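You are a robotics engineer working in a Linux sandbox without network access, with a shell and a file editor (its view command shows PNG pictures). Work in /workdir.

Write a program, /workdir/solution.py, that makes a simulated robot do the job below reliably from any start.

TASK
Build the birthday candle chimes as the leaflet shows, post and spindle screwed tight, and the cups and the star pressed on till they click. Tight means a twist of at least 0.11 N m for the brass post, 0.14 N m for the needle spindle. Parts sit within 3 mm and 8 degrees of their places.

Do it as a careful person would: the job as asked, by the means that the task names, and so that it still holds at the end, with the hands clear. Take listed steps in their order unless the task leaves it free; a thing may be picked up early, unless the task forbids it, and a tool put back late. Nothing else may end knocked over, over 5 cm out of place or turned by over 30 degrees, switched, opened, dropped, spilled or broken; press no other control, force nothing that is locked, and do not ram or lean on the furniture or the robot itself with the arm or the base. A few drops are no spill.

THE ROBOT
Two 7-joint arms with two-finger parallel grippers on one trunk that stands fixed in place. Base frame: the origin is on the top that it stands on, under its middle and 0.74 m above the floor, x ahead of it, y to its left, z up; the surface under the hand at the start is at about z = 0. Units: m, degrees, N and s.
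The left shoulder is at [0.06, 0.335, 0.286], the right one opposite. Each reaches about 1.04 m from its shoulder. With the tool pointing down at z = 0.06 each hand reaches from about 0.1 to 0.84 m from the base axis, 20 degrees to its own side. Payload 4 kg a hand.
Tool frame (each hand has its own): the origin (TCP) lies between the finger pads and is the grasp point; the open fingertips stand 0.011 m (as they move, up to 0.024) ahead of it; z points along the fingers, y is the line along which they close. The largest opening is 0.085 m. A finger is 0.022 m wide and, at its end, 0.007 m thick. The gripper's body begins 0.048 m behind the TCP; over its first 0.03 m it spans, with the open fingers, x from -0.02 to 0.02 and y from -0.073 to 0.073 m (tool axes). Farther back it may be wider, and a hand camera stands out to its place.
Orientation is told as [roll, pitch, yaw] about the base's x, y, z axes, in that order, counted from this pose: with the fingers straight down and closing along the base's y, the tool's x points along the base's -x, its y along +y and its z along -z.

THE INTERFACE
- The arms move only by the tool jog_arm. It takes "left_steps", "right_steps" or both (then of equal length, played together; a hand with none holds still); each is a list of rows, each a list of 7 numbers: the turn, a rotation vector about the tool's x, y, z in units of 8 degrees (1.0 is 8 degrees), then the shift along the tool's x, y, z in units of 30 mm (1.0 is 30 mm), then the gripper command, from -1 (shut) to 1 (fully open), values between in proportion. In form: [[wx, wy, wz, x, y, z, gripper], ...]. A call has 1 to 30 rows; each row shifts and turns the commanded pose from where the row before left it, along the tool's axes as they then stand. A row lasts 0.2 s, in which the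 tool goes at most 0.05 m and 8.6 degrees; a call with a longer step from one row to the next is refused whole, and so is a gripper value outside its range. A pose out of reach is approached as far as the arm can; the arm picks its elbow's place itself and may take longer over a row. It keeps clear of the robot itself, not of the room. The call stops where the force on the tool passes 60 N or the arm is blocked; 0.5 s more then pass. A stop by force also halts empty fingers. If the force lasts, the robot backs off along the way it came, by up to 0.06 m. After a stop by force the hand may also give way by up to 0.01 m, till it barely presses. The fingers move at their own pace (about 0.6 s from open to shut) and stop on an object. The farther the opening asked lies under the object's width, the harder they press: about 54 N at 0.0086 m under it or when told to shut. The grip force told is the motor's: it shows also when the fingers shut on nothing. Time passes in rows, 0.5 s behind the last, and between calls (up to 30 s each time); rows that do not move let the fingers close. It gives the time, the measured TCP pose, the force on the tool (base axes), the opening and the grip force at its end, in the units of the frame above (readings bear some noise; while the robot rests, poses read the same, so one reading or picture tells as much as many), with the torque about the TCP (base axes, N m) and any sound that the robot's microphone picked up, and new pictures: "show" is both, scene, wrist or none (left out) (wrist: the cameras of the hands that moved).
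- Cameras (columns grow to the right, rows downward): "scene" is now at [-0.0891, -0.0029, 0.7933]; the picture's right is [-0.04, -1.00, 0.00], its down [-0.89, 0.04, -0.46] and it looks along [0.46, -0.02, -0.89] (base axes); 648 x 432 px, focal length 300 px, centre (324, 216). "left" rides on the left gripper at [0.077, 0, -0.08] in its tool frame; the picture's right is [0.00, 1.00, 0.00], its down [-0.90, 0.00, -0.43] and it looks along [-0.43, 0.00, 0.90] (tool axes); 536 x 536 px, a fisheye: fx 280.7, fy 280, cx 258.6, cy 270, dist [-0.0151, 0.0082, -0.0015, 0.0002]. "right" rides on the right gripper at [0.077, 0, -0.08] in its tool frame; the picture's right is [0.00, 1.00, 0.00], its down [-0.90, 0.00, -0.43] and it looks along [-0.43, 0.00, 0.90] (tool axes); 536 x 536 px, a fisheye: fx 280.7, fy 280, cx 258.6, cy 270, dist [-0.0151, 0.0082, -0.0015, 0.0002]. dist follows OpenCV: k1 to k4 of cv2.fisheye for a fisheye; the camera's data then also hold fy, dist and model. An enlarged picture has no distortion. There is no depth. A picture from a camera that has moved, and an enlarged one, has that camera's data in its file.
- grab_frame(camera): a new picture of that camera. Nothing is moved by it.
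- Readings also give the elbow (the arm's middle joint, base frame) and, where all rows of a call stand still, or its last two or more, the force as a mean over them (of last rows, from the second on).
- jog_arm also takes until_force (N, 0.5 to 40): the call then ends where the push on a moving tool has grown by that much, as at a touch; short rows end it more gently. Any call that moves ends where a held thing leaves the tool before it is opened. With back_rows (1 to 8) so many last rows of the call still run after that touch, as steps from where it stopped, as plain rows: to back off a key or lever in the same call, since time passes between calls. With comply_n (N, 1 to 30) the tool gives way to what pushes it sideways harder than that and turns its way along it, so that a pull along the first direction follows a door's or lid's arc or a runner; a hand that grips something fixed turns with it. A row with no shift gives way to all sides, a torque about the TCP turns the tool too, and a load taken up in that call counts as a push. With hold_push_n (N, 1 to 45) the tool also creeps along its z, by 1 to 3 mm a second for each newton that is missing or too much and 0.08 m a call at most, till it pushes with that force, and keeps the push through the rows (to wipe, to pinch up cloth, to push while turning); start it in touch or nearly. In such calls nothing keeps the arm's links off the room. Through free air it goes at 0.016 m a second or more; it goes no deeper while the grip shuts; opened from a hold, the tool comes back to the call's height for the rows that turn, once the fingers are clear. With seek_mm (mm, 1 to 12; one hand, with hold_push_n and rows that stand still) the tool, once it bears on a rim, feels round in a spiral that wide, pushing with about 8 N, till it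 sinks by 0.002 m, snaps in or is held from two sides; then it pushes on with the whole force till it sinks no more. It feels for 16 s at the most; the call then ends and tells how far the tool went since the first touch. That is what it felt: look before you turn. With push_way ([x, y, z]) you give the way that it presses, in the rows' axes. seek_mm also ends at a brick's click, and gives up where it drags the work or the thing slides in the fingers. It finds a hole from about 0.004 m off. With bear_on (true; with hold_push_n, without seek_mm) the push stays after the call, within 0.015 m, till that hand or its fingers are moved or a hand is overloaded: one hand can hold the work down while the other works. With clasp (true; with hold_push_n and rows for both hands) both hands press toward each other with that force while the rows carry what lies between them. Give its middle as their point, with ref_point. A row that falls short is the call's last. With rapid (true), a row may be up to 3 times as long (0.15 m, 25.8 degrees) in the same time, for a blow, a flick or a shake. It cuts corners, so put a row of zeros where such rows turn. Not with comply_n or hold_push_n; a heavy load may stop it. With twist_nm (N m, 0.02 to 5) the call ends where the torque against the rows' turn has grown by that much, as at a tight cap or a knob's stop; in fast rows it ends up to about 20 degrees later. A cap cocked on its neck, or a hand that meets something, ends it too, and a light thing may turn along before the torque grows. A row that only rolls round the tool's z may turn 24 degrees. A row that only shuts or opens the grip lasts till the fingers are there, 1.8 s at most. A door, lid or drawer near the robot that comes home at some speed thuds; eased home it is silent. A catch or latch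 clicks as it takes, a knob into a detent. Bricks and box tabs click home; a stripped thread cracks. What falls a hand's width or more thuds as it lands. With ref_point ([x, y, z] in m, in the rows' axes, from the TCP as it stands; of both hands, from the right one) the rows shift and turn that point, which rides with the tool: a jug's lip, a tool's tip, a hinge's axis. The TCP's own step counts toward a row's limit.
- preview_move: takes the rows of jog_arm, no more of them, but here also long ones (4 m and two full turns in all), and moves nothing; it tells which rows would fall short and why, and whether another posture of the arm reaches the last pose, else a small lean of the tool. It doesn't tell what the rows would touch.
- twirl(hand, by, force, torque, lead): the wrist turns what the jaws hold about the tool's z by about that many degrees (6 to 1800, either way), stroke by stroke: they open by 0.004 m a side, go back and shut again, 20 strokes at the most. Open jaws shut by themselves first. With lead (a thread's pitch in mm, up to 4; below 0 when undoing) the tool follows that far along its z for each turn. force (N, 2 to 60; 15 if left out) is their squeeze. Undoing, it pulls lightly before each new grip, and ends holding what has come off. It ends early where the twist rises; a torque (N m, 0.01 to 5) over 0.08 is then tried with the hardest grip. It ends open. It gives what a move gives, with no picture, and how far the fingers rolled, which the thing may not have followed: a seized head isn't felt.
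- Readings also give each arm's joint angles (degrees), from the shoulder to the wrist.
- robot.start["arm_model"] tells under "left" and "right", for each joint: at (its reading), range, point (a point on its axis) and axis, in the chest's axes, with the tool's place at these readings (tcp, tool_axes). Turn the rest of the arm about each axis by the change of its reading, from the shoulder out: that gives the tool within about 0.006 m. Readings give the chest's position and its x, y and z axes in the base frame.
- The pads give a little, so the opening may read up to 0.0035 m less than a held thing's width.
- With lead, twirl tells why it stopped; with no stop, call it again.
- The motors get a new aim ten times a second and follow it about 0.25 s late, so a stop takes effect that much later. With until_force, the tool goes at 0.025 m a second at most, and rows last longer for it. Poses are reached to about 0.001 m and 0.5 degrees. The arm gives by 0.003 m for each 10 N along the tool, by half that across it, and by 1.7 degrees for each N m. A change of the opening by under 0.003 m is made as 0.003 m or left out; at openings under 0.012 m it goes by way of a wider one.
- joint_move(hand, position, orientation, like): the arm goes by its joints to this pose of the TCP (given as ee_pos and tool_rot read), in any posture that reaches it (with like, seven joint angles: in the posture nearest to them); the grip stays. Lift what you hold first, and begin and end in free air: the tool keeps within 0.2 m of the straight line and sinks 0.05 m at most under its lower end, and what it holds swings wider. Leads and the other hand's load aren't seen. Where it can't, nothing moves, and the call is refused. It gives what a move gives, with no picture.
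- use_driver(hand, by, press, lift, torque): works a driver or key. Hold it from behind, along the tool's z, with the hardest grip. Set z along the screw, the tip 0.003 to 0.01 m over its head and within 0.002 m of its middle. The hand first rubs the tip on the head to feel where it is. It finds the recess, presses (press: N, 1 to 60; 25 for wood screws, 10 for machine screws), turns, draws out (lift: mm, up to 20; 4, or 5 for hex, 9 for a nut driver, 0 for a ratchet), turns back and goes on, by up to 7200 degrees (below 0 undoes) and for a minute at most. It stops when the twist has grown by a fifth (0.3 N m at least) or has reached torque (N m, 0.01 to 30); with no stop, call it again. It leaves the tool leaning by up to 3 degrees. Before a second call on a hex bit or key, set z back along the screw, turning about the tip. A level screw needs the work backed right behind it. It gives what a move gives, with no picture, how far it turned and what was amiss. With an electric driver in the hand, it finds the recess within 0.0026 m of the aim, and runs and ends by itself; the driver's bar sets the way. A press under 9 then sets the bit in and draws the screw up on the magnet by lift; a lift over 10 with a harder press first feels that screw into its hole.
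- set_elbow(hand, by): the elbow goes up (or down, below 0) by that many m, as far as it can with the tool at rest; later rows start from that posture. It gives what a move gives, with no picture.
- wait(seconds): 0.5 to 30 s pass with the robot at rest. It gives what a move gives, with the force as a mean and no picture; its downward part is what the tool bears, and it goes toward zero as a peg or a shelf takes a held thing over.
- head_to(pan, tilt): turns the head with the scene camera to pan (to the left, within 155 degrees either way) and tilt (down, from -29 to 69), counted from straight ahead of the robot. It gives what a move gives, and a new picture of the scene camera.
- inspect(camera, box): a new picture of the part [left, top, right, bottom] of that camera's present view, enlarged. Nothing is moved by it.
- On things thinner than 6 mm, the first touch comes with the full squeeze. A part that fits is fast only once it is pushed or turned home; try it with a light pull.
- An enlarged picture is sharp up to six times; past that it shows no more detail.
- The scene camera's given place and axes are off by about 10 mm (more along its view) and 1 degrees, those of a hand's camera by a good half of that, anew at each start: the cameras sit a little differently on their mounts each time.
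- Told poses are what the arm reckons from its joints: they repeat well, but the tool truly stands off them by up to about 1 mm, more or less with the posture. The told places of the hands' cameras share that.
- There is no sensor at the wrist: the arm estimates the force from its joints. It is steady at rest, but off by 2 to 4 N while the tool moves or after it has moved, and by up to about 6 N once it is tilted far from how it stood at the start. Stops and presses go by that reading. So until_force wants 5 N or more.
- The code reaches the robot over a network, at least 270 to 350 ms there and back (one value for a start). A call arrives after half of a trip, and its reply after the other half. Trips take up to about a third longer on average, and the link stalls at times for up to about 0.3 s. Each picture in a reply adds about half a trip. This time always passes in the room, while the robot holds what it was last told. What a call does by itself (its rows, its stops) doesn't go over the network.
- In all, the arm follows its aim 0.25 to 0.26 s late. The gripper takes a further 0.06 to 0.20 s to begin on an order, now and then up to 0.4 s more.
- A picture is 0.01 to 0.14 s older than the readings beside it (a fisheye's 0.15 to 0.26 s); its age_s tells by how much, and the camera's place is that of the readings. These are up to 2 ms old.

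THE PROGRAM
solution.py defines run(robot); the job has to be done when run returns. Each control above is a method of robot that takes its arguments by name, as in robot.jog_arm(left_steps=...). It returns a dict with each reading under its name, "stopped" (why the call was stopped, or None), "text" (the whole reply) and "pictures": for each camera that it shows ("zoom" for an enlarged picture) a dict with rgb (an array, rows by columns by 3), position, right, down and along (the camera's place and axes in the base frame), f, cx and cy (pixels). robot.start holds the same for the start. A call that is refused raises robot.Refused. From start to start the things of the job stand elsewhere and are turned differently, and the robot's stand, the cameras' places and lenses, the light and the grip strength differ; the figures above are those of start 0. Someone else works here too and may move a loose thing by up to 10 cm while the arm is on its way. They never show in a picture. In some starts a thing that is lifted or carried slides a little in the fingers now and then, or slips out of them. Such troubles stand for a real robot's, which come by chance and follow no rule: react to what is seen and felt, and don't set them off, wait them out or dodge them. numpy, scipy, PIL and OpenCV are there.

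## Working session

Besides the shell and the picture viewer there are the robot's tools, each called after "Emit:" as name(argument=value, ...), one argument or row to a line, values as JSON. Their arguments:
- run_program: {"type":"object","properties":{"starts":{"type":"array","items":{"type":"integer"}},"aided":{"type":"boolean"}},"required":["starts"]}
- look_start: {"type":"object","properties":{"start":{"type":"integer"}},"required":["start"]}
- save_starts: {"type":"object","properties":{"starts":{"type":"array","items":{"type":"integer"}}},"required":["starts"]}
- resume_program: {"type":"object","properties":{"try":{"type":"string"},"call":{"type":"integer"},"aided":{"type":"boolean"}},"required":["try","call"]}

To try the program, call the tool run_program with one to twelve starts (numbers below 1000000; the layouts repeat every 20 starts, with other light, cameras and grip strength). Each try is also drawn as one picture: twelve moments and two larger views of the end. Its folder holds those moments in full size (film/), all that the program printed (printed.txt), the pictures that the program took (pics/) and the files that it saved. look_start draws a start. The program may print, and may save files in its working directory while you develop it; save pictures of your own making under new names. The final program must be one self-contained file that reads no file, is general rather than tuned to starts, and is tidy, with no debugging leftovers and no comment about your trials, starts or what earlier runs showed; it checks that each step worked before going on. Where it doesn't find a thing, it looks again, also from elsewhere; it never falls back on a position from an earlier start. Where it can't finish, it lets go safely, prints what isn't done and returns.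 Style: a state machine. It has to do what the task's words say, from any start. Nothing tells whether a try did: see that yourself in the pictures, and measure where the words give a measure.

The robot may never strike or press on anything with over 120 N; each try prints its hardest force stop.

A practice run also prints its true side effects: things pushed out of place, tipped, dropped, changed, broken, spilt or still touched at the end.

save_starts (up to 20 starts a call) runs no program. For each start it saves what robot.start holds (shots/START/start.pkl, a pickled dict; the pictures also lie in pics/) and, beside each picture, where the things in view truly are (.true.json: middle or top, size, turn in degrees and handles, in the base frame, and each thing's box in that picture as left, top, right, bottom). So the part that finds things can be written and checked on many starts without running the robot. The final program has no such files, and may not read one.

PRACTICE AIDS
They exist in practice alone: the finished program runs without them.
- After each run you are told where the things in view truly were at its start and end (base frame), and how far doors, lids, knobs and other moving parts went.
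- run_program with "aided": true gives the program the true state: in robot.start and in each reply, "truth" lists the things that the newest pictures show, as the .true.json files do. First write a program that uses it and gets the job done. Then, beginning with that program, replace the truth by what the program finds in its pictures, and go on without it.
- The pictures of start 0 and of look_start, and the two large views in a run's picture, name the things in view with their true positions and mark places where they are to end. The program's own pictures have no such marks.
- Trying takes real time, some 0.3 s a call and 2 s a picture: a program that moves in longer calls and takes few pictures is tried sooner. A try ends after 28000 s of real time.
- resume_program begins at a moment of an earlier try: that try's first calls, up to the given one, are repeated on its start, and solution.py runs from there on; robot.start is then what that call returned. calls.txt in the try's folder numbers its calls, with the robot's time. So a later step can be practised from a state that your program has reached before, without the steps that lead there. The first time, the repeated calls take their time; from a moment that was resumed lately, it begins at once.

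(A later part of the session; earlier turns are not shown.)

```bash
cd /workdir; cat dev/src/i_job.py
```

```text
# The job

State = Enum("State", "CALIBRATE SURVEY CHOOSE FIND PLAN APPROACH PICK CARRY INSERT SET_DOWN CHECK "
                      "PRESS SCREW TIGHTEN INSPECT RECOVER FINISH DONE")

SEEN = 0.36  # the least score of a fit that shows a part to be there
SEARCH_ORDER = BRACKET, WHEEL, POST, CANDLE, BELL, CUP, SPINDLE, STAR
STANCES = (-95, 15, 0.27), (-30, -8, 0.27), (30, 0, 0.19), (95, 15, 0.27)  # yaw, lean and distance of a camera
RELAY = 5  # what it costs to lay a part elsewhere first
STROKE = 280  # degrees that the wrist rolls at a time; both threads go about 1 mm a turn
TRIES = 12  # rounds without progress after which the job is given up


class Job:
    """The state machine. Each state is a method that does its work and names the next state."""

    def __init__(self, robot):
        self.robot = robot
        self.arms = Arm(robot, "left"), Arm(robot, "right")
        self.things, self.cards = [], np.zeros((0, 3))
        self.base = self.part = self.seat = self.chosen = self.lay = None
        self.views = []
        self.surveys = self.tries = self.progress = 0

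    def run(self):
        state = State.CALIBRATE
        while state is not State.DONE:
            try:
                state = getattr(self, state.name.lower())()
            except (Trouble, self.robot.Refused) as trouble:
                print(f"{state.name.lower()}: {trouble}")
                self.tries += 1
                state = State.RECOVER if self.tries < TRIES else State.FINISH

    # What is known

    def of_kind(self, kind):
        return [thing for thing in self.things if thing.kind is kind]

    def others(self, part):
        return [thing for thing in self.things if thing is not part and thing is not self.arm.load]

    def around(self, part=None):
        return Surroundings(self.others(part), self.cards)

    def assembly(self):
        return [self.base, *(thing for thing in self.things if thing.seat)]

    def shift_assembly(self, old, new):
        """Moves the base and all that is on it, as one of these things was seen to have moved."""
        for thing in self.assembly():
            thing.pose = new @ inv(old) @ thing.pose

    def correct(self, thing, pose):
        """Takes in where a thing of the assembly was seen: the base may have slid, and the thing may have turned."""
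        self.shift_assembly(HERE, frame((apply(pose, thing.kind.shape.middle) - thing.middle) * [1, 1, 0]))
        if thing.kind.period:
            thing.pose = frame(thing.pose[:3, 3], rot("z", heading(pose[:, 0])))

    def refit(self, thing, views, shift, tilt):
        """Fits a thing of the assembly. The wheel and the star are free to turn."""
        prior = known_to(shift, [tilt, tilt, 6 if thing.kind.period else 0.1], lever=thing.middle - thing.pose[:3, 3])
        others = [other for other in self.things if other is not thing]
        return max((fit(thing.kind.shape, thing.pose @ turned("z", yaw), prior, views, others)
                    for yaw in ((0, -15, 15) if thing.kind in (WHEEL, STAR) else (0,))), key=lambda found: found.score)

    def sits(self, part, views):
        found = self.refit(part, views, 1.5, 3)
        off = apply(found.pose, part.kind.shape.middle) - part.middle
        return found.score > SEEN and norm(off) < 3 * MM and angle(found.pose[:3, 2], Z) < 8

    def unseat(self, part, views):
        part.pose, part.seat = self.refit(part, views, 6, 15).pose, None
        raise Trouble(f"the {part.kind.name} does not sit in its place")

    def in_place(self, step):
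        return [part for part in self.of_kind(step.kind) if part.seat and (part.fast or not step.hold)]

    # Getting about

    def use(self, arm):
        """Changes to that arm, after parking the other."""
        if arm is not self.arm:
            self.go(self.arm.home)
            self.arm = arm

    def go(self, *goals):
        return self.arm.travel(goals, self.around().coarse)

    def sight(self, y):
        """Looks over a stretch of the table from high above."""
        self.go(frame([0.283, y, 0.33]) @ turned("z", 180) @ DOWN)
        views = [self.arm.look([x, y + aside, 0], 0.28) for x in (0.2, 0.45) for aside in (-0.125, 0.125)]
        return Sight(views, np.array([0.33, y]), 0.27)

    def watch(self, thing, distance, slant, earlier=()):
        """Takes the camera to where it sees the thing well, and from another side than in the earlier views."""
        arm, others, spot = self.arm, self.others(thing), thing.middle
        tools = np.array([arm.vantage(spot, distance + more, slant, yaw) for more in (0, 0.06, 0.12) for yaw in TURNS])
        eyes, marks = (tools @ arm.camera)[:, :3, 3], thing.points[::len(thing.points) // 20]
        costs = (arm.strain(tools) + crowding((arm.hand.gaps(tools, self.around().coarse) - 0.015) / 0.02)
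                 + 10 * (norm(eyes - spot, axis=1) - distance)
                 + [4 * hidden(marks, eye, [(other.kind.shape, other.pose) for other in others]).mean() for eye in eyes])
        for view in earlier:
            costs += crowding(0.01 + angle(eyes - spot, view.eye - spot) / 60)
        self.go(*easiest(arm, tools, costs))

    def close_up(self, thing):
        return self.arm.look(thing.middle, max(0.07, 2.5 * thing.kind.shape.radius))

    def find_base(self):
        """Looks for the base over the middle of the table, then to either side."""
        for y in 0, 0.2, -0.2:
            for base, views in discover(BASE, 1, BASE.rests, [self.sight(y)], []):
                pose = frame(base.pose[:3, 3] * [1, 1, 0], rot("z", heading(base.pose[:, 0])))
                if self.base:
                    pose = pose @ turned("z", round((heading(self.base.pose[:, 0]) - heading(pose[:, 0])) / 90) * 90)
                    self.shift_assembly(self.base.pose, pose)
                else:
                    self.base = Thing(BASE, pose)
                    self.things.append(self.base)
                if self.follow_base(views, 12):
                    return
        raise Trouble("the base is not to be seen")

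    def follow_base(self, views, shift):
        """Finds where the base stands now, up to so many mm from where it stood. Tells whether it is there."""
        found = fit(BASE.shape, self.base.pose, known_to([shift, shift, 0.01], [0.01, 0.01, 3]), views,
                    self.assembly()[1:] + [self.arm.load] * bool(self.arm.load), shift * MM)
        if found.score > SEEN:
            self.shift_assembly(self.base.pose, found.pose)
        return found.score > SEEN

    def take_hold(self, grip, options):
        """Puts the open hand round the seated part. The options give poses in the part's frame and their costs for an arm."""
        part = self.part
        offers = [(arm, *options(arm)) for arm in self.arms]
        arm, tools, costs = min(offers, key=lambda offer: offer[2].min() + (offer[0] is not self.arm))
        self.use(arm)
        goals = easiest(arm, part.pose @ tools, costs)
        arm.open_to(grip.width + ROOM + 6 * (grip.width < 10))
        grasp = inv(part.pose) @ goals[self.go(*(goal @ at(0, 0, -NEAR) for goal in goals))]
        found = self.refit(part, [self.close_up(part)], [2, 2, 0.7], 1)
        if found.score < SEEN - 0.1:
            self.find_base()
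            raise Trouble(f"the {part.kind.name} is not where it was")
        self.correct(part, found.pose)
        self.reach_in(part.pose @ grasp)
        return grasp

    def from_above(self, arm):
        hold = self.part.seat.step.hold
        tools = np.array([from_the_top(hold, turn) for turn in hold.turns])
        return tools, self.around(self.part).costs(arm, hold, self.part.pose @ tools)

    def reach_in(self, tool):
        """Goes the last stretch to a part, gently."""
        arm = self.arm
        if arm.feel(tool @ at(0, 0, -0.7 * NEAR), tool, pace=2.5, force=8):
            if apart(arm.pose, tool)[0] > 3.5:
                raise Trouble("the fingers met something on their way")
            arm.move(raised(arm.pose, 0.7 * MM))

    def release(self):
        self.arm.let_go(self.arm.width + ROOM)
        self.arm.back_off()

    # States that look

    def calibrate(self):
        """Learns from pictures of the base how each hand's camera sits."""
        self.use(self.arms[1])
        self.find_base()
        for arm in reversed(self.arms):
            if not arm.calibrated:
                self.use(arm)
                spot, views = self.base.middle, []
                for yaw, lean, distance in STANCES:
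                    yaw += heading(arm.shoulder - spot)
                    self.go(*(arm.vantage(spot, distance + 0.02 + more, 15, yaw, lean) for more in (0, 0.05, 0.1)))
                    views.append(arm.look(spot, 0.21))
                error, pose, scores = calibration(views, self.base.pose)
                if min(scores) < SEEN:
                    raise Trouble("the pictures of the base do not agree")
                arm.camera, arm.calibrated, self.base.pose = arm.camera @ error, True, pose
        return State.SURVEY

    def survey(self):
        """Looks over the whole table for the parts that are not known, each time from other places."""
        shift = (0, 0.1, -0.1)[self.surveys % 3]
        sights = []
        for y in (0.16, 0.48, -0.48, -0.16)[::self.arm.sign]:
            self.use(self.arms[y < 0])
            sights.append(self.sight(y + shift))
        self.cards = np.vstack([sight.card_points() for sight in sights])
        for kind in SEARCH_ORDER:
            missing = kind.count - len(self.of_kind(kind))
            rests = tuple({*kind.usual, *kind.rests}) if self.surveys else kind.usual
            for part, views in discover(kind, missing, rests, sights, self.things) if missing else []:
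                part.pose = locate(kind, part.pose, views, self.things).pose
                self.things.append(part)
            if not self.surveys:
                self.things += holders(kind, self.of_kind(kind), sights, self.things)
        self.surveys += 1
        return State.CHOOSE

    def find(self):
        """Looks down on the part and its neighbours, for they may have been moved."""
        part, kind = self.part, self.part.kind
        self.watch(part, 0.26, 0)
        wide = self.arm.look(part.middle, 0.32)
        for other in self.others(part):
            if other.kind.grip and not other.seat and norm((other.middle - part.middle)[:2]) < 0.13:
                found = locate(other.kind, other.pose, [wide], [t for t in self.others(other) if t is not part])
                other.pose = found.pose if found.score > SEEN else other.pose
        sights, others, fits = [Sight([wide], part.middle, 0.17)], self.others(part), []
        for rests in kind.usual, kind.rests:
            guesses = [part, *(thing for thing, _ in discover(kind, 1, rests, sights, others))]
            fits += [(locate(kind, guess.pose, [view], others), view) for guess in guesses for view in [self.close_up(guess)]]
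            found, view = max(fits, key=lambda option: option[0].score)
            if found.score > SEEN + 0.1:
                break
        if found.score < SEEN:
            self.things.remove(part)
            raise Trouble(f"no {kind.name} lies where one was expected")
        part.pose, self.views = found.pose, [view]
        return State.PLAN

    def check(self):
        """Looks whether the part sits where it was put, from up to three sides."""
        part = self.part
        views = [self.close_up(part)]
        while not self.sits(part, views):
            if len(views) == 3:
                self.unseat(part, views)
            self.watch(part, 0.2, 30, views)
            self.follow_base([self.arm.look(self.base.middle, 0.22)], 8)
            views.append(self.close_up(part))
        return State.CHOOSE

    def inspect(self):
        """Looks the finished chimes over from three sides."""
        views = []
        for _ in range(3):
            self.watch(self.of_kind(SPINDLE)[0], 0.26, 45, views)
            views.append(self.arm.look(self.base.middle + 0.1 * Z, 0.3))
        self.follow_base(views, 4)
        for part in self.assembly()[1:]:
            if not part.fast and not self.sits(part, views):
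                self.part = part
                self.unseat(part, views)
        return State.FINISH

    # States that decide

    def choose(self):
        """Takes up the first of the leaflet's steps that is not done."""
        progress = sum(bool(thing.seat) + thing.fast for thing in self.things)
        self.tries = 0 if progress > self.progress else self.tries + 1
        self.progress = max(progress, self.progress)
        if self.tries >= TRIES:
            return State.FINISH
        for step in STEPS:
            for part in self.of_kind(step.kind):
                if part.seat and step.hold and not part.fast:
                    self.part = part
                    return State.SCREW if step.twist else State.PRESS
            seats = [Seat(step, carrier, n) for carrier in self.of_kind(step.carrier) for n in range(len(step.places))]
            seats = [seat for seat in seats if seat not in [thing.seat for thing in self.things]]
            loose = [part for part in self.of_kind(step.kind) if not part.seat]
            if seats and not loose:
                return State.SURVEY
            if seats:
                spans = {(arm, part): max(norm((t.middle - arm.shoulder)[:2]) for t in (part, self.base)) + part.setbacks
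                         for arm in self.arms for part in loose}
                arm, self.part = min(spans, key=lambda pair: spans[pair] + 0.08 * (pair[0] is not self.arm))
                self.seat = max(seats, key=lambda seat: norm(seat.pose[:3, 3] - arm.shoulder))
                self.use(arm)
                return State.FIND
        return State.INSPECT

    def plan(self):
        """Chooses the arm and the grasp. A part that no grasp takes well to its seat is laid elsewhere first."""
        part, around = self.part, self.around(self.part)
        options = [(plan.cost + (arm is not self.arm), plan) for arm in self.arms for plan in plans(arm, part, self.seat, around)]
        if min([cost for cost, _ in options], default=np.inf) > RELAY:
            options += [(plan.cost + RELAY + part.setbacks + (arm is not self.arm), plan) for arm in self.arms for plan in pinches(arm, part, around)]
        options = [plan for _, plan in sorted(options, key=lambda option: option[0])]
        skipped = part.setbacks // 2 % max(len(options), 1)
        for plan in options[skipped:] + options[:skipped]:
            self.use(plan.arm)
            goals = [part.pose @ plan.grasp] + [plan.place] * (plan.place is not None)
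            if all(plan.arm.reaches(*plan.arm.way(goal, around.coarse)) for goal in goals):
                self.chosen = plan
                return State.APPROACH
        self.arm.unwind(self.around().coarse)
        raise Trouble(f"there is no way to grasp the {part.kind.name}")

    # States that move a part

    def approach(self):
        """Stops short of the part and looks again, from close by."""
        part, plan, arm, others = self.part, self.chosen, self.arm, self.others(self.part)
        arm.open_to(plan.grip.width + ROOM)
        self.go(part.pose @ plan.grasp @ at(0, 0, -NEAR))
        self.views.append(self.close_up(part))
        rough = locate(part.kind, part.pose, self.views, others).pose
        found = fit(part.kind.shape, rough, known_to([1, 1, 0.3], 1, lever=part.middle - rough[:3, 3]), self.views[-1:], others, 2 * MM)
        if found.score < SEEN:
            raise Trouble(f"the {part.kind.name} is no longer there")
        part.pose = found.pose
        if np.isfinite(self.around(part).costs(arm, plan.grip, (part.pose @ plan.grasp)[None])[0]):
            return State.PICK
        if len(self.views) > 3:
            raise Trouble(f"the {part.kind.name} is hard to get at")
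        return State.PLAN

    def pick(self):
        part, plan, arm = self.part, self.chosen, self.arm
        self.reach_in(part.pose @ plan.grasp)
        arm.close_on(plan.grip)
        self.lay = part.pose[:3, :3]
        arm.take(part, plan.grasp)
        for either in self.arms:
            either.snapped = False
        arm.move(raised(arm.pose, 0.03), pace=6)
        return State.SET_DOWN if plan.place is None else State.CARRY

    def carry(self):
        """Brings the part over its seat, and makes sure on the way that the base still stands where it did."""
        part, seat, arm = self.part, self.seat, self.arm
        for last in False, True:
            tools = np.array([seat.pose @ turned("z", turn) @ inv(arm.held) for turn in TURNS[spins(part.kind)]])
            goals = easiest(arm, tools, self.around().costs(arm, self.chosen.grip, raised(tools, (seat.step.loose + 2) * MM)))
            top = max(thing.points[:, 2].max() for thing in self.assembly())
            height = max(top + 0.015 - seat.pose[2, 3], (seat.step.entry + 25) * MM, 0.06 * (seat.carrier is self.base))
            self.go(*(raised(goal, height) for goal in goals))
            if last or self.follow_base([arm.look(self.base.middle, 0.22)], 8):
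                return State.INSERT
            self.find_base()

    def aim(self):
        """Sees how the part sits in the fingers and where its carrier stands. Gives the part's pose in its seat."""
        part, seat, arm, carrier = self.part, self.seat, self.arm, self.seat.carrier
        view, lever = self.close_up(part), apply(arm.pose, 0.018 * Z) - part.pose[:3, 3]
        still, slid = (fit(part.kind.shape, part.pose, known_to(shift, turn, arm.pose, lever), [view], reach=reach * MM)
                       for shift, turn, reach in [([1, 0.3, 0.7], [0.7, 3, 0.7], 3), ([5, 0.4, 5], [1, 15, 1], 8)])
        found = slid if slid.score > still.score + 0.08 else still
        if found.score > SEEN - 0.1:
            part.pose, arm.held = found.pose, inv(arm.pose) @ found.pose
        found = self.refit(carrier, [self.close_up(carrier)], [2, 2, 0.5], 2 if carrier.kind in (BRACKET, WHEEL) else 0.2)
        pose = seat.pose
        if found.score > SEEN - 0.1:
            self.correct(carrier, found.pose)
            pose = found.pose @ seat.step.places[seat.number]
        spin = heading((inv(pose) @ tipped(part.pose, part.pose[:3, 2], Z))[:, 0])
        return pose @ turned("z", spin - wrap(spin, 90) * bool(part.kind.period))

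    def insert(self):
        """Lowers the part into its seat by touch. Where it catches on the rim, it feels round for the way in."""
        part, seat, step, arm = self.part, self.seat, self.seat.step, self.arm
        caught = (step.loose + max(2.5, 0.35 * (step.entry - step.loose))) * MM
        for _ in range(3):
            arm.move(raised(arm.pose, (seat.pose - part.pose)[2, 3] + (step.entry + 15) * MM), pace=15)
            pose = self.aim()
            tool = pose @ inv(arm.held)
            arm.settle(raised(tool, (step.entry + 3) * MM))
            arm.feel(raised(tool, (step.loose - 4) * MM))
            if (part.pose - pose)[2, 3] > caught or step.entry - step.loose < 4:
                arm.push(8, seek_mm=3)
            if (part.pose - pose)[2, 3] < caught:
                yaw = heading((pose if part.kind.period else seat.pose)[:, 0])
                self.release()
                part.seat, part.pose = seat, frame(seat.pose[:3, 3] + step.loose * MM * Z, rot("z", yaw))
                return State.CHECK
        raise Trouble(f"the {part.kind.name} does not go in")

    def set_down(self):
        arm = self.arm
        self.part = arm.load
        self.part.setbacks += 1
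        goals = lay_downs(arm, self.part, self.lay, self.around())
        goal = goals[self.go(*(raised(goal, 0.02) for goal in goals))]
        arm.feel(raised(goal, -3 * MM))
        self.release()
        return State.CHOOSE

    # States that fasten a part

    def press(self):
        """Presses the part down harder and harder till it clicks, and sets it straight."""
        part, hold = self.part, self.part.seat.step.hold
        self.take_hold(hold, self.from_above)
        arm = self.arm
        arm.close_on(hold)
        for force in 12, 22, 32, 45:
            if not any(either.snapped for either in self.arms):
                arm.push(force)
        part.fast = any(either.snapped for either in self.arms)
        if not part.fast and part.kind is CUP:
            arm.move(arm.pose)
            part.fast = arm.feel(raised(arm.pose, 4 * MM), pace=0.7, force=5)
            arm.push(45)
        if part.kind is STAR:
            turn = wrap(heading(self.of_kind(BRACKET)[0].pose[:, 0]) - heading(part.pose[:, 0]), 180)
            turn = min(turn, turn - math.copysign(180, turn), key=lambda way: abs(way) + 999 * (abs(arm.roll - way) > 160))
            arm.move(raised(arm.pose, 0.5 * MM))
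            arm.jog(arm.rolls(-turn))
            for thing in part, part.seat.carrier:
                thing.pose = thing.pose @ turned("z", turn)
        self.release()
        if not part.fast:
            raise Trouble(f"the {part.kind.name} did not click")
        part.pose[2, 3] = part.seat.pose[2, 3]
        return State.CHOOSE

    def screw(self):
        """Runs the part down its thread in long strokes, with a grip that slips when it is down."""
        part, step = self.part, self.part.seat.step
        self.take_hold(step.hold, self.from_above)
        arm, axis, wide = self.arm, self.arm.pose[:3, 3], self.arm.opening
        axis = np.r_[part.pose[:2, 3], axis[2]]
        strokes = math.ceil(1.25 * step.loose * 360 / STROKE)
        for stroke in range(strokes):
            arm.jog(arm.rolls(-STROKE / 2 - arm.roll))
            upright = tipped(arm.pose, arm.pose[:3, 2], -Z)
            arm.move(frame(axis - step.loose * MM * stroke / strokes * Z, upright[:3, :3]))
            arm.close_on(step.hold)
            arm.jog([arm.row(shift=(0, 0, 1))] + arm.rolls(STROKE))
            arm.open_to(wide)
        part.pose[2, 3] = part.seat.pose[2, 3]
        arm.move(arm.pose @ at(0, 0, -60), pace=15)
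        return State.TIGHTEN

    def tighten(self):
        """Turns the part by its collar in small steps, till the twist is well over what is asked."""
        part, step = self.part, self.part.seat.step
        grip, (tools, costs) = step.kind.grip._replace(squeeze=9), grasps(step.kind, (0, 25, 30, 35))

        def strokes(arm):
            spots = self.around(part).costs(arm, grip, part.pose @ tools, costs)
            return tools, np.mean([np.roll(spots, turns, 0) for turns in range(4)], 0)

        grasp = self.take_hold(grip, strokes)
        arm = self.arm
        for _ in range(4):
            twists = []
            for turn in range(0, 46, 3):
                arm.move(part.pose @ turned("z", -turn) @ grasp)
                twists.append(arm.twist_about(part.middle))
                if turn == 9:
                    arm.close_on(grip)
                part.fast = turn > 12 and min(twists[-2:]) - np.mean(twists[1:4]) > step.twist + 0.09
                if part.fast:
                    self.release()
                    return State.CHOOSE
            arm.open_to(grip.width + ROOM)
            arm.move(*(part.pose @ turned("z", -turn) @ grasp for turn in range(40, -1, -8)))
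        raise Trouble(f"the {part.kind.name} still turns")

    # States that end

    def recover(self):
        """Gets the hand clear and free, then lets the job go on from what is known."""
        arm, part = self.arm, self.part
        arm.note(self.robot.wait(seconds=1))
        if arm.load:
            arm.move(raised(arm.pose, 0.03), pace=8)
            return State.SET_DOWN
        if arm.squeeze > 4:
            arm.open_to(arm.width + ROOM)
        if arm.pose[2, 3] < 0.3:
            arm.jog(arm.rows([arm.pose @ at(0, 0, -NEAR)], 12, 8))
        if part and not part.seat:
            part.setbacks += 1
            height = (part.points[:, 2] - ground(self.things, part.points)).min()
            part.pose = raised(part.pose, -height * (height > 0.02))
        return State.CHOOSE if all(arm.calibrated for arm in self.arms) else State.CALIBRATE

    def finish(self):
        """Lets go, takes the hand away and tells what is not done."""
        arm = self.arm
        with contextlib.suppress(Trouble, self.robot.Refused):
            if arm.load:
                arm.feel(raised(arm.pose, -arm.pose[2, 3]), pace=3)
        with contextlib.suppress(Trouble, self.robot.Refused):
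            if arm.squeeze > 4:
                self.release()
            self.go(arm.home)
        for step in STEPS:
            missing = step.kind.count - len(self.in_place(step))
            if missing:
                print(f"Not done: {step.kind.name}, {missing} of {step.kind.count}.")
        return State.DONE


def run(robot):
    Job(robot).run()
```

```bash
cd /workdir; cat dev/src/d_vision.py dev/src/e_fit.py dev/src/f_search.py
```

```text
# Seeing

def hidden(points, eye, bodies):
    """Which of the points the bodies, each a shape and its pose, hide from the eye."""
    behind = np.zeros(len(points), bool)
    for shape, pose in bodies:
        back = inv(pose)
        behind[~behind] = shape.hides(apply(back, points[~behind]), apply(back, eye))
    return behind


class View:
    """A pinhole picture and the pose of its camera: x right, y down, z along the view."""

    def __init__(self, rgb, pose, focal, centre, hiders=()):
        self.rgb, self.focal, self.centre, self.hiders = rgb, focal, np.array(centre), hiders
        self.pose, self.back, self.eye = pose, inv(pose), pose[:3, 3]
        self.size = np.array(rgb.shape[1::-1])
        self.gradients = {}

    def project(self, points):
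        local = apply(self.back, points)
        return local[..., :2] / np.maximum(local[..., 2:], MM) * self.focal + self.centre

    def on_level(self, pixels, height):
        """The points at that height which the pixels show."""
        rays = np.c_[(pixels - self.centre) / self.focal, np.ones(len(pixels))] @ self.pose[:3, :3].T
        return self.eye + rays * (height - self.eye[2]) / rays[:, 2:]

    def frames(self, points):
        pixels = self.project(points)
        return ((pixels > 3) & (pixels < self.size - 4)).all(-1)

    def sees(self, points, things):
        seen = self.frames(points)
        seen[seen] = ~hidden(points[seen], self.eye, [*self.hiders, *((thing.kind.shape, thing.pose) for thing in things)])
        return seen

    def gradient(self, blur):
        if blur not in self.gradients:
            lab = cv2.GaussianBlur(cv2.cvtColor(self.rgb.astype(np.float32) / 255, cv2.COLOR_RGB2Lab), (0, 0), blur)
            across, down = (cv2.Scharr(lab, -1, k, 1 - k, scale=blur / 32) for k in (1, 0))
            pairs = (across, across), (across, down), (down, down)
            self.gradients[blur] = np.dstack([np.einsum("ijk,ijk->ij", a, b) for a, b in pairs])
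        return self.gradients[blur]


def edge_strength(tensor, nx, ny):
    """How much more the colour changes along the normal than across it."""
    xx, xy, yy = tensor[..., 0], tensor[..., 1], tensor[..., 2]
    along = np.maximum(xx * (nx * nx) + xy * (2 * nx * ny) + yy * (ny * ny), 0)
    return np.maximum(np.sqrt(along) - np.sqrt(np.maximum(xx + yy - along, 0)), 0)


def from_above(views, low, high, pixel):
    """Pictures from one eye, joined into the straight-down view of the table between two corners."""
    eye = views[0].eye
    size = np.ceil((np.array(high) - low)[::-1] / pixel).astype(int)
    pose = frame(eye, np.c_[-Y, -X, -Z])
    joined = View(np.zeros((*size[::-1], 3), np.uint8), pose, eye[2] / pixel, (high - eye[:2])[::-1] / pixel)
    corners = np.array([(0, 0), (1, 0), (1, 1), (0, 1)], np.float32) * size.astype(np.float32)
    for view in sorted(views, key=lambda v: v.focal):
        warp = cv2.getPerspectiveTransform(view.project(joined.on_level(corners, 0)).astype(np.float32), corners)
        shrink = view.focal / joined.focal
        source = cv2.GaussianBlur(view.rgb, (0, 0), 0.35 * shrink) if shrink > 1.3 else view.rgb
        covered = cv2.warpPerspective(np.full(view.size[::-1], 255, np.uint8), warp, size) == 255
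        joined.rgb[covered] = cv2.warpPerspective(source, warp, size)[covered]
    return joined


Fit = namedtuple("Fit", "pose information score")
FINE = 0.8 * MM


def known_to(shift, turn, axes=HERE, lever=(0, 0, 0)):
    """The information matrix of a pose known to so many mm and degrees, at a lever from its origin."""
    change = np.eye(6)
    change[:3, 3:] = np.cross(np.eye(3), lever).T
    change = np.kron(np.eye(2), axes[:3, :3].T) @ change
    return change.T / np.r_[np.ones(3) * shift * MM, np.ones(3) * np.radians(turn)] ** 2 @ change


def loosened(information, shift, turn):
    return inv(inv(information) + inv(known_to(shift, turn)))


def find_edges(shape, pose, view, others, reach):
    """Looks for the picture's edges across those of the shape.

    Gives the edge points, how each moves in the picture, how far off the clearest edges lie there
    and how clear they are. Lengths in the picture are counted in units of the reach.
    """
    pixel = norm(apply(pose, shape.middle) - view.eye) / view.focal
    reach = max(reach / pixel, 3)
    points, ways = shape.edges(apply(inv(pose), view.eye), max(shape.radius / 20, 3 * pixel))
    points, ways = apply(pose, points), ways @ pose[:3, :3].T
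    seen = view.sees(points, others) & (norm(np.cross(ways, unit(points - view.eye)), axis=1) > 0.25)
    points, ways = points[seen], ways[seen]
    if not len(points):
        return points, ways, np.zeros((0, 4)), np.zeros((0, 4))
    pixels, local = view.project(points), apply(view.back, points)
    normals = unit(view.project(points + 0.1 * MM * ways) - pixels)[:, ::-1] * [1, -1]
    steps = np.linspace(-1, 1, int(np.clip(3 * reach, 13, 61)))
    probes = (pixels[:, None] + reach * steps[:, None] * normals[:, None]).astype(np.float32)
    tensor = cv2.remap(view.gradient(1.2 if reach < 25 else 2.4), probes, None, cv2.INTER_LINEAR)
    strength = edge_strength(tensor, normals[:, :1], normals[:, 1:])
    left, middle, right = strength[:, :-2], strength[:, 1:-1], strength[:, 2:]
    crests = middle * ((middle >= left) & (middle > right))
    best = np.arange(len(points))[:, None], np.argsort(-crests)[:, :4]
    share = (left - right)[best] / np.minimum((left - 2 * middle + right)[best], -1e-6) / 2
    offsets = steps[1 + best[1]] + np.clip(share, -0.5, 0.5) * (steps[1] - steps[0])
    slopes = np.c_[normals, -(normals * local[:, :2]).sum(1) / local[:, 2]] * view.focal / local[:, 2:] / reach
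    return points, slopes @ view.pose[:3, :3].T, offsets, crests[best] ** 2 / (crests[best] ** 2 + 0.5)


def fit(shape, expected, prior, views, others=(), reach=4 * MM):
    """The pose near the expected one at which the shape's edges lie on those of the pictures.

    Each round follows many starts at once, since like edges lie side by side. The shape's size is
    free by a little, so that it is not trusted too far as a sign of distance. The score is the
    share of the edges that were found.
    """
    pose, chance, votes = expected, np.random.default_rng(0), 60
    weights = np.diag([0] * 6 + [0.005 ** -2])
    weights[:6, :6] = prior
    for width in [reach, *np.geomspace(reach, FINE, 1 + math.ceil(math.log2(reach / FINE)))]:
        edges = [find_edges(shape, pose, view, others, width) for view in views]
        points, slopes, offsets, clear = map(np.concatenate, zip(*edges))
        if len(points) < 12:
            return Fit(expected, prior, 0)
        growth = (slopes * (points - apply(pose, shape.middle))).sum(1)
        jacobian = np.c_[slopes, np.cross(points - pose[:3, 3], slopes), growth]
        drift = np.r_[between(expected, pose), 0]
        scatter = np.linalg.cholesky(inv(weights + 25 * jacobian.T @ jacobian / len(points)))
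        steps = chance.normal(size=(40, 7)) @ scatter.T * np.linspace(0, 1.5, 40)[:, None]
        for tolerance in np.geomspace(0.35, max(0.08, 0.3 * FINE / width), 7):
            misfit = offsets - (steps @ jacobian.T)[..., None]
            match = clear * np.exp(-0.5 * (misfit / tolerance) ** 2)
            weighted = jacobian.T * match.max(2)[:, None] * votes / len(points) / tolerance ** 2
            normal = weighted @ jacobian + weights
            targets = offsets[np.arange(len(points)), match.argmax(2)]
            steps = np.linalg.solve(normal, weighted @ targets[..., None] - (weights @ drift)[:, None])[..., 0]
        scores = match.max(2).mean(1)
        best = np.argmax(votes * scores - ((steps + drift) @ weights * (steps + drift)).sum(1) / 2)
        pose = nudge(pose, steps[best, :6])
    return Fit(pose, inv(inv(normal[best])[:6, :6]), scores[best])


def camera_error(views, fits):
    """How a hand camera sits off its told pose, and the pose of the flat-lying thing it saw."""
    scales = [np.linalg.cholesky(loosened(found.information, 0.4, 0.06)).T for found in fits]

    def poses(guess):
        return nudge(HERE, guess[:6]), frame([*guess[6:8], 0], rot("z", guess[8]))

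    def misfit(guess):
        error, pose = poses(guess)
        seen = [view.pose @ inv(error) @ view.back @ pose for view in views]
        return np.r_[guess[:3] / 0.01, guess[3:6] / 0.02,
                     np.ravel([scale @ between(f.pose, s) for scale, f, s in zip(scales, fits, seen)])]

    first = fits[0].pose
    guess = np.r_[np.zeros(6), first[:2, 3], heading(first[:, 0])]
    return poses(least_squares(misfit, guess, x_scale=[MM] * 8 + [0.1], loss="soft_l1").x)


def calibration(views, base):
    """A camera's error and the base's pose from views of the base, and how well each view then shows it there."""
    error = HERE

    def fits(prior, reach):
        return [fit(BASE.shape, base, prior, [view], reach=reach * MM) for view in views]

    for prior, reach in (known_to(10, 1), 16), (known_to(5, 1), 3):
        more, base = camera_error(views, fits(prior, reach))
        views = [View(view.rgb, view.pose @ more, view.focal, view.centre, view.hiders) for view in views]
        error = error @ more
    return error, base, [found.score for found in fits(known_to(0.3, 0.2), 1)]


def tints_of(rgb):
    """For each of the parts' colours, how well each pixel has it, from 0 to 1."""
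    red, green, blue = np.log(cv2.GaussianBlur(rgb, (0, 0), 0.8).astype(np.float32) + 2).transpose(2, 0, 1)
    green, blue, lit = green - red, blue - green, red > 3
    yellow = green - blue / 2.2
    wood = np.median(yellow[lit & (blue < -0.4)]) if (lit & (blue < -0.4)).any() else 0
    margins = [(yellow - wood - 0.08) / 0.08, np.minimum(-0.66 - green, green - blue + 0.1) / 0.12,
               np.minimum(-0.72 - green, blue - green) / 0.12, np.minimum((blue + 0.45) / 0.3, (0.08 - blue) / 0.1),
               (blue - 0.02) / 0.08]
    return np.clip(0.5 + np.array(margins), 0, 1) * lit


def edge_maps(view):
    """For each of eight directions, how clear an edge lies at or beside each pixel, from 0 to 1."""
    maps = []
    for nx, ny in ring(1, np.arange(8) * 22.5).astype(np.float32):
        strength = edge_strength(view.gradient(1.0), nx, ny)
        step = np.array([round(ny), round(nx)])
        crest = (strength >= np.roll(strength, step, (0, 1))) & (strength >= np.roll(strength, -step, (0, 1)))
        clear = crest * strength ** 2 / (strength ** 2 + 1)
        maps.append(np.maximum(cv2.dilate(clear, np.ones((3, 3))), 0.5 * cv2.dilate(clear, np.ones((5, 5)))))
    return np.array(maps)


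def resting(kind, turn, level):
    """The pose of a part so turned, with its middle over the origin and its lowest point at the level."""
    middle = turn @ kind.shape.middle
    return frame([-middle[0], -middle[1], level - (kind.shape.points @ turn[2]).min()], turn)


@functools.cache
def template(shape, way):
    """Sixty of the edge points that are seen from afar along this way, and their directions."""
    way = unit(np.array(way))
    points, ways = shape.edges(shape.middle + 0.35 * way, shape.radius / 20)
    length = np.cumsum(norm(np.cross(ways, way), axis=1))
    chosen = np.searchsorted(length, (np.arange(60) + 0.5) / 60 * length[-1])
    return points[chosen], ways[chosen]


def match(kind, pose, view, maps, tile):
    """Slides a resting part over a straight-down view's edge maps. Yields the scores and poses at the peaks."""
    margin = (maps.shape[1] - view.size[1]) // 2
    windows = np.lib.stride_tricks.sliding_window_view(maps, (tile, tile), (1, 2))
    height = np.median(apply(pose, kind.shape.points)[:, 2])

    def placed(pixel):
        return frame(view.on_level(np.array([pixel]), height)[0] * [1, 1, 0]) @ pose

    for corner in itertools.product(*(range(0, size, tile) for size in view.size)):
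        centred = placed(np.add(corner, tile // 2))
        way = unit((view.eye - apply(centred, kind.shape.middle)) @ pose[:3, :3])
        points, ways = template(kind.shape, tuple(np.round(7 * way)))
        pixels, ahead = view.project(apply(centred, [points, points + MM * ways]))
        directions = np.round(heading((ahead - pixels).T) / 22.5 + 4).astype(int) % 8
        columns, rows = np.clip(pixels + 0.5 + margin - tile // 2, 0, np.array(windows.shape[2:0:-1]) - 1).astype(int).T
        scores = windows[directions, rows, columns].sum(0, dtype=np.uint16)
        least = 0.35 * 255 * len(points)
        if scores.max() > least:
            peaks = (scores > least) & (scores == cv2.dilate(scores, np.ones((9, 9))))
            for row, column in np.argwhere(peaks):
                yield scores[row, column] / 255 / len(points), placed(np.add(corner, (column, row)))


class Sight:
    """The pictures taken from one place, of the table about a spot."""

    def __init__(self, views, spot, span):
        self.views = views
        self.overhead = functools.cache(lambda pixel: from_above(views, spot[:2] - span, spot[:2] + span, pixel))
        self.edges = functools.cache(lambda pixel: edge_maps(self.overhead(pixel)))
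        self.tints = functools.cache(lambda pixel: tints_of(self.overhead(pixel).rgb))

    def cards(self, pixel):
        """The outlines, in pixels, of the leaflets that stand behind the work."""
        view = self.overhead(pixel)
        white = np.uint8(self.tints(pixel)[WHITE] > 0.95)
        white[max(0, int(view.project([0.46, 0, 0])[1])):] = 0
        for step, size in (cv2.MORPH_CLOSE, 0.006), (cv2.MORPH_OPEN, 0.018):
            white = cv2.morphologyEx(white, step, np.ones([int(size / pixel) | 1] * 2))
        outlines = cv2.findContours(white, cv2.RETR_EXTERNAL, cv2.CHAIN_APPROX_SIMPLE)[0]
        return [cv2.convexHull(outline)[:, 0] for outline in outlines if cv2.contourArea(outline) * pixel ** 2 > 0.001]

    def card_points(self):
        """Points on the leaflets, which lean back from their lower edges."""
        feet = [self.overhead(0.00125).on_level(outline, 0) for outline in self.cards(0.00125)]
        feet = np.vstack([np.zeros((0, 3)), *(along_lines(foot, np.roll(foot, 1, 0), 0.015)[0] for foot in feet)])
        return (feet + np.arange(0, 0.28, 0.015)[:, None, None] * [0.5, 0, 1]).reshape(-1, 3)

    def candidates(self, kind, rests, known):
        """Scores and rough poses of what looks like the kind and is none of the known things."""
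        pixel = 0.00125 if kind.shape.radius < 0.06 else 0.0025
        view = self.overhead(pixel)
        tint = cv2.dilate(self.tints(pixel)[list(kind.tints)].max(0), np.ones((5, 5)))
        taken = np.zeros(tint.shape, np.uint8)
        cv2.fillPoly(taken, self.cards(pixel), 1)
        for thing in known:
            points = thing.points
            points = points[view.frames(points) & (points[:, 2] > (0.024 if thing.kind in SLABS else -1))]
            taken[tuple(view.project(points).round().astype(int).T[::-1])] = 1
        taken = cv2.dilate(taken, np.ones((5, 5)))
        maps = np.pad(np.uint8(self.edges(pixel) * (55 + 200 * tint) * (1 - 0.8 * taken)), ((0, 0), (150, 150), (150, 150)))
        for rest in rests:
            period = 360 if any(rest) else kind.period
            sway = kind.shape.radius * (1 if kind.period else np.sin(np.radians(rest[1])))
            for yaw in np.linspace(0, period, int(np.radians(period) * sway / (3.5 * pixel)) + 1, endpoint=False):
                pose = resting(kind, rot("xyz", [*rest, yaw]), 0.006)
                heights = apply(pose, kind.shape.points)[:, 2]
                tile = int(np.clip(1.5 * (view.eye[2] - heights.mean()) / heights.std(), 20, 112))
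                yield from match(kind, pose, view, maps, tile)


def discover(kind, count, rests, sights, known):
    """Up to so many things of the kind in the sights, apart from the known ones, each with its views."""
    rough = [(score, pose, sight) for sight in sights for score, pose in sight.candidates(kind, rests, known)]
    rough.sort(key=lambda candidate: -candidate[0])
    spots, fits = [], []
    for score, pose, sight in rough:
        if score < 0.6 * rough[0][0]:
            break
        marks = apply(pose, [kind.shape.middle, kind.shape.middle + 0.02 * Z])
        tried = next((spot for spot in spots if norm(spot[0][1][0] - marks[0]) < 0.02), [])
        if not tried and len(spots) < count + 3:
            spots.append(tried)
        elif len(tried) in (0, 3) or any(s is sight and norm(marks - m, axis=1).max() < 0.007 for s, m in tried):
            continue
        tried.append((sight, marks))
        views = [view for view in sight.views if view.frames(marks).any()] or sight.views
        found = fit(kind.shape, pose, known_to([5, 5, 10], [12, 12, 8], lever=marks[0] - pose[:3, 3]), views)
        fits.append((score + found.score, Thing(kind, found.pose), views))
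    things = []
    for score, thing, views in sorted(fits, key=lambda found: -found[0]):
        if score > 1.1 and all(norm(thing.middle[:2] - other.middle[:2]) > 0.02 for other, _ in things):
            things.append((thing, views))
    return things[:count]


def nearest_rest(kind, pose):
    """The pose tipped about the part's middle into the nearest way in which it can lie flat."""
    spins = rot("z", np.arange(0, 360, kind.period or 2)[:, None])
    ups = (rot("xy", kind.rests)[:, 2] @ spins).reshape(-1, 3) @ pose[:3, :3].T
    middle = frame(kind.shape.middle)
    return tipped(pose @ middle, ups[ups[:, 2].argmax()], Z) @ inv(middle)


def grounded(kind, pose, eye, level):
    """The pose moved along the line of sight till the part touches the level, and the lever to where it does."""
    for _ in range(3):
        points = apply(pose, kind.shape.points)
        heights = points[:, 2] - level(points)
        lever = points[heights.argmin()] - pose[:3, 3]
        way = apply(pose, kind.shape.middle) - eye
        pose = frame(-way / way[2] * heights.min()) @ pose
    return pose, lever


def locate(kind, guess, views, others):
    """Fits a loose part. One picture tells its distance badly, so the ways in which it may rest are tried."""
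    def refined(start, level, shift, turn):
        pose, lever = grounded(kind, start, views[-1].eye, level)
        return fit(kind.shape, pose, known_to(shift, turn, lever=lever), views, others, 2 * MM)

    top = functools.partial(ground, others)
    free = fit(kind.shape, guess, known_to([4, 4, 6], 8, lever=guess[:3, :3] @ kind.shape.middle), views, others)
    options = [(-0.16, free), (0, refined(free.pose, top, [2, 2, 0.5], 3))]
    flat = nearest_rest(kind, free.pose)
    if apart(flat, free.pose)[1] < 35:
        options.append((0.06, refined(flat, top, [2, 2, 0.1], [0.3, 0.3, 4])))
        if kind.holder and angle(flat[:3, 2], Z) < 1:
            options.append((0.1, refined(flat, lambda _: kind.holder * MM, [2, 2, 0.1], [0.5, 0.5, 4])))
    return max(options, key=lambda option: option[0] + option[1].score)[1]


def holders(kind, parts, sights, others):
    """The board under the bracket or the rack under the candles, which lie one way round or the other."""
    if kind is BRACKET and parts:
        holder, spot, way = BOARD, parts[0].pose[:3, 3], parts[0].pose[:3, 0]
    elif kind is CANDLE and len(parts) > 1:
        a, b = max(itertools.combinations([part.middle for part in parts], 2), key=lambda pair: norm(pair[0] - pair[1]))
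        holder, spot, way = RACK, (a + b) / 2, b - a
    else:
        return []
    views = [view for sight in sights for view in sight.views]
    guesses = [frame(spot * [1, 1, 0], rot("z", heading(way) + turn)) for turn in (0, 180)]
    prior = known_to([4, 4, 0.1], [0.05, 0.05, 2])
    fits = [fit(holder.shape, guess, prior, views, others, 8 * MM) for guess in guesses]
    return [Thing(holder, max(fits, key=lambda found: found.score).pose)]
```

```bash
cd /workdir; cat dev/mock.py dev/recorder.py dev/logs.py dev/ed.py dev/data.py dev/mont.py
```

```text
"""A light stand-in for the robot and the vision, to catch logic errors."""
exec(open('/workdir/dev/data.py').read())
import time,sys,traceback
R=pickle.load(open('/workdir/dev/found.pkl','rb')); K={k.name:k for k in (BASE,BRACKET,WHEEL,POST,CANDLE,BELL,CUP,SPINDLE,STAR,BOARD,RACK)}
class Mock:
    class Refused(Exception): pass
    def __init__(s,n):
        s.start=pickle.load(open(f'/workdir/shots/{n}/start.pkl','rb')); s.t=0; s.calls=0; s.pics=0; s.job=None; s.worst=(1,None)
        s.pose={h:frame(s.start[h+'_ee_pos'],rot('xyz',s.start[h+'_tool_rot']))@DOWN for h in('left','right')}
        s.open={'left':85,'right':85}; s.inner={'left':0,'right':0}; s.roll={h:s.start[h+'_joint angles'][6]*(1 if h=='left' else -1) for h in s.pose}; s.tq=0
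    def arm(s,h): return s.job.arms[h=='right']
    def reply(s,stopped=None,text=''):
        r={'stopped':stopped,'text':text}
        for h,p in s.pose.items():
            r[h+'_ee_pos']=p[:3,3].tolist(); r[h+'_tool_rot']=Rotation.from_matrix((p@DOWN)[:3,:3]).as_euler('xyz',degrees=True).tolist()
            r[h+'_width']=max(s.open[h],s.inner[h])*MM; r[h+'_finger_force']=30. if s.inner[h]>s.open[h] else 0.
            r[h+'_contact_force']=[0,0,0]; r[h+'_ft_torque']=[0,0,0.3*(s.inner[h]>s.open[h])]; r[h+'_joint angles']=[0]*6+[s.roll[h]*(1 if h=='left' else -1)]
        return r
    def walk(s,h,rows,fine=False):
        p=s.pose[h]; out=[]
        for r in rows:
            q=p@nudge(HERE,np.r_[np.array(r[3:6])*0.03,np.radians(r[:3])*8]); out+=stepped(p,q,40,8) if fine else [q]; p=q
        return out
    def rolled(s,h,P):
        j=np.unwrap(s.arm(h).wrist_angles(np.array([s.pose[h]]+P))[1],period=360); return s.roll[h]+j-j[0]
    def bad(s,h,P):
        a=s.arm(h); P2=np.array(P); reach=norm(a.wrist(P2),axis=-1); j=s.rolled(h,P)
        return (reach<0.235).any() or (reach>0.735).any() or (a.wrist_angles(P2)[0]>118).any() or (abs(j)>170).any()
    def preview_move(s,**k):
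        (key,rows),=k.items(); h=key[:-6]; s.t+=0.35
        if len(rows)>30: raise s.Refused('rows')
        return {'text':'short' if s.bad(h,s.walk(h,rows,True)) else 'every row is in reach'}
    def jog_arm(s,until_force=None,hold_push_n=None,push_way=None,seek_mm=None,**k):
        (key,rows),=k.items(); h=key[:-6]; s.t+=0.85+0.2*len(rows); s.calls+=1; a=s.arm(h)
        for r in rows:
            pure=not any(r[3:6]) and not any(r[:2])
            assert norm(r[3:6])*30<=50 and norm(r[:3])*8<=(24 if pure else 8.6) and -1<=r[6]<=1,r
        P=s.walk(h,rows); o=(rows[-1][6]+1)*42.5
        if s.bad(h,P): print('   !! out of reach in',s.state)
        if not until_force and s.job.things and len(rows)>3:
            pts=Surroundings([t for t in s.job.things if t is not a.load and t is not s.job.part],s.job.cards).coarse
            if len(pts):
                g=a.hand.gaps(np.array(P),pts).min()
                if g<0.002 and s.state not in('pick','insert'): print('   !! gap %.0f mm in'%(g*1e3),s.state)
        s.roll[h]=s.rolled(h,P)[-1]; s.pose[h]=P[-1]
        if o<s.open[h]-0.01:
            s.t+=0.5; s.inner[h]=s.width if s.width else 0
        elif o>s.open[h]+0.01: s.inner[h]=0; s.t+=0.5
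        s.open[h]=o; s.width=0
        return s.reply(text='heard: snap' if hold_push_n and hold_push_n>20 else '')
    def wait(s,seconds): s.t+=seconds; return s.reply()
    def joint_move(s,hand,position,orientation,like):
        s.pose[hand]=frame(position,rot('xyz',orientation))@DOWN; s.roll[hand]=s.arm(hand).wrist_angles(s.pose[hand])[1]; s.t+=5; print('   unwind in',s.state); return s.reply()
    def inspect(s,camera,box):
        assert min(box)>=0 and max(box)<=536,box
        s.t+=0.5; s.pics+=1; return {'pictures':{'zoom':dict(rgb=np.zeros((536,536,3),np.uint8),f=800,cx=268,cy=268)}}
def trial(n,verbose=False):
    T=[Thing(K[k],p.copy()) for k,p in R[n][0]]; G=globals()
    G['fit']=lambda shape,expected,prior,views,others=(),reach=0: Fit(expected,prior,0.7)
    G['locate']=lambda kind,guess,views,others: Fit(guess,None,0.7)
    G['discover']=lambda kind,count,rests,sights,known: [(Thing(kind,t.pose.copy()),sights[0].views) for t in T if t.kind is kind][:count] if len(sights)>1 or kind is BASE else []
    G['holders']=lambda kind,*a: [t for t in T if t.kind is {BRACKET:BOARD,CANDLE:RACK}.get(kind)]
    G['calibration']=lambda views,base:(HERE,base,[0.7]); Sight.card_points=lambda s:R[n][1][::1][:len(R[n][1])] if s.views else 0
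    m=Mock(n); m.width=0; job=m.job=Job(m); out=[]
    for a in job.arms:
        def close(grip,a=a): m.width=grip.width; Arm.close_on(a,grip)
        a.close_on=close
    for st in State:
        name=st.name.lower()
        if hasattr(job,name):
            def f(name=name,g=getattr(job,name)):
                m.state=name; t=time.process_time(); r=g(); m.t+=time.process_time()-t
                if name=='pick': out.append(f'{job.part.kind.name[:3]}:{job.arm.side[0]}{job.chosen.cost:.1f}'+('*' if job.chosen.place is None else ''))
                if verbose: print(f'{m.t:6.0f}',name,job.part and job.part.kind.name,job.arm.side,'%.1fs'%(time.process_time()-t))
                return r
            setattr(job,name,f)
    t=time.time()
    try: job.run()
    except Exception: traceback.print_exc()
    print(n,' '.join(out),f'robot {m.t:.0f}s calls {m.calls} pics {m.pics} real {time.time()-t:.0f}s',flush=True)
if __name__=='__main__':
    a=[int(x) for x in sys.argv[1:]]
    for n in a: trial(n,len(a)==1)


import pickle as _pickle, time as _time
class Recorder:
    def __init__(self, robot):
        self._robot, self.start, self.Refused = robot, robot.start, robot.Refused
        self._file = open('log.pkl', 'wb'); self._note('start', {}, robot.start)
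    def _note(self, name, args, reply):
        slim = dict(reply)
        if slim.get('pictures'):
            slim['pictures'] = {k: {a: b for a, b in p.items() if a != 'rgb'} for k, p in slim['pictures'].items()}
        _pickle.dump((name, args, slim, _time.time(), _time.process_time()), self._file); self._file.flush()
    def __getattr__(self, name):
        def call(**args):
            try:
                reply = getattr(self._robot, name)(**args)
            except self.Refused as refusal:
                self._note(name, args, {'refused': str(refusal)}); raise
            self._note(name, args, reply)
            return reply
        return call
_run = run
def run(robot):
    _run(Recorder(robot))
import pickle,glob,cv2,numpy as np,os
def load(run, pictures=True):
    out=[]; f=open(run+'/log.pkl','rb')
    while True:
        try: out.append(pickle.load(f))
        except (EOFError,pickle.UnpicklingError): break
    if pictures:
        import json
        files={}
        for j in sorted(glob.glob(run+'/pics/*.json'),key=lambda s:int(os.path.basename(s).split('_')[0])):
            if not j.endswith('.true.json'):
                d=json.load(open(j)); files.setdefault((os.path.basename(j).split('_')[1][:-5],tuple(np.round(d['position'],4)),round(d['f'],1),round(d['cx'],1),round(d['cy'],1)),[]).append(j[:-5]+'.png')
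        for rec in out:
            for k,p in (rec[2].get('pictures') or {}).items():
                l=files.get((k,tuple(np.round(p['position'],4)),round(p['f'],1),round(p['cx'],1),round(p['cy'],1)))
                if l: p['file']=l.pop(0)
    return out
def rgb(p):
    if 'rgb' not in p: p['rgb']=cv2.imread(p['file'])[...,::-1].copy()
    return p
def sub(f,a,b):
    f='/workdir/dev/src/'+f if '/' not in f else f
    s=open(f).read(); assert s.count(a)==1,(f,a[:60],s.count(a)); open(f,'w').write(s.replace(a,b))
import sys,glob,json,pickle; sys.path.insert(0,'/workdir/dev')
from logs import load,rgb
from mont import mont
def build(*names):
    src=''.join(open(f).read() for f in sorted(glob.glob('/workdir/dev/src/*.py')) if not names or f.split('/')[-1][0] in names)
    return src
exec(compile(build(),'src','exec'))
np.set_printoptions(suppress=True,linewidth=170,precision=3)
def told(p): return frame(p['position'],Rotation.from_matrix(np.c_[p['right'],p['down'],p['along']]).as_matrix())
def mk(p,fix=HERE): 
    rgb(p); return View(p['rgb'],told(p)@fix,p['f'],(p['cx']-.5,p['cy']-.5))
RUNS={int(r.split('start')[-1]):r for r in glob.glob('/workdir/runs/01[89]_*')}
def zooms(s): return [r[2]['pictures']['zoom'] for r in load(RUNS[s]) if r[0]=='inspect']
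def truths(s):
    th={}
    for c in ['scene','left','right']:
        for t in json.load(open(f'/workdir/shots/{s%20}/pics/000_{c}.true.json'))['things']: th[(t['name'],tuple(t['centre']))]=t
    return list(th.values())
def overheads(s,fix=(HERE,HERE),pixel=0.00075):
    z=zooms(s); return [from_above([mk(p,fix[k>0]) for p in z[4*k:4*k+4]],np.array([0.06,y-0.27]),np.array([0.62,y+0.27]),pixel) for k,y in enumerate((0.42,0,-0.43))]
def overlay(shape,pose,view,img=None,scale=1,col=(0,255,0),gap=None,others=()):
    im=cv2.resize(view.rgb[...,::-1],None,fx=scale,fy=scale,interpolation=cv2.INTER_CUBIC) if img is None else img
    p,_=shape.edges(apply(inv(pose),view.eye),gap or 4*norm(pose[:3,3]-view.eye)/view.focal/scale); P=apply(pose,p); P=P[view.sees(P,others)]
    for u,v in (view.project(P)+.5)*scale-.5: cv2.circle(im,(int(u*16),int(v*16)),10,col,-1,cv2.LINE_AA,4)
    return im

CAM=frame([0.077,0,-0.0804], Rotation.from_matrix(np.array([[0,1,0],[-0.9026,0,-0.4305],[-0.4305,0,0.9026]]).T).as_matrix())
import os
FIXES=pickle.load(open('/workdir/dev/fixes.pkl','rb'))
def zooms(s):
    last={}; z=[]
    for name,args,rep,*_ in load(RUNS[s]):
        last.update({a:b for a,b in rep.items() if a!='pictures'})
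        if name=='inspect':
            h=args['camera']; p=rep['pictures']['zoom']
            if h!='scene': p['tool']=frame(last[h+'_ee_pos'],rot("xyz",last[h+"_tool_rot"])@DOWN[:3,:3])
            z.append(p)
    return z
def mk(p,fix=HERE): return View(rgb(p)['rgb'],p['tool']@CAM@fix,p['f'],(p['cx']-.5,p['cy']-.5))
def stations(s):
    z=zooms(s); return [[mk(p,FIXES[s][k>0]) for p in z[4*k:4*k+4]] for k in range(3)]
NAMES=dict(base='base',post='post',cup='cup',candle='chime candle',bracket='bracket',spindle='spindle',bell='copper bell',wheel='wheel',star='star')
def true_of(s,kind): return [t for t in truths(s) if NAMES[kind.name] in t['name']]
import cv2, numpy as np, sys
def mont(files, out, cols=3, size=500, flip=False, label=True):
    ims=[]
    for f in files:
        im=cv2.imread(f) if isinstance(f,str) else f
        if flip: im=im[::-1,::-1]
        s=size/max(im.shape[:2]); im=cv2.resize(im,None,fx=s,fy=s,interpolation=cv2.INTER_AREA if s<1 else cv2.INTER_CUBIC)
        c=np.zeros((size,size,3),np.uint8); c[:min(size,im.shape[0]),:min(size,im.shape[1])]=im[:size,:size]
        if label and isinstance(f,str): cv2.putText(c,f.split('/')[-1][:-4],(4,16),0,0.5,(255,255,255),1)
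        ims.append(c)
    while len(ims)%cols: ims.append(np.zeros((size,size,3),np.uint8))
    cv2.imwrite(out,np.vstack([np.hstack(ims[i:i+cols]) for i in range(0,len(ims),cols)]))
if __name__=='__main__':
    mont(sys.argv[4:],sys.argv[1],int(sys.argv[2]),abs(int(sys.argv[3])),int(sys.argv[3])<0)
```

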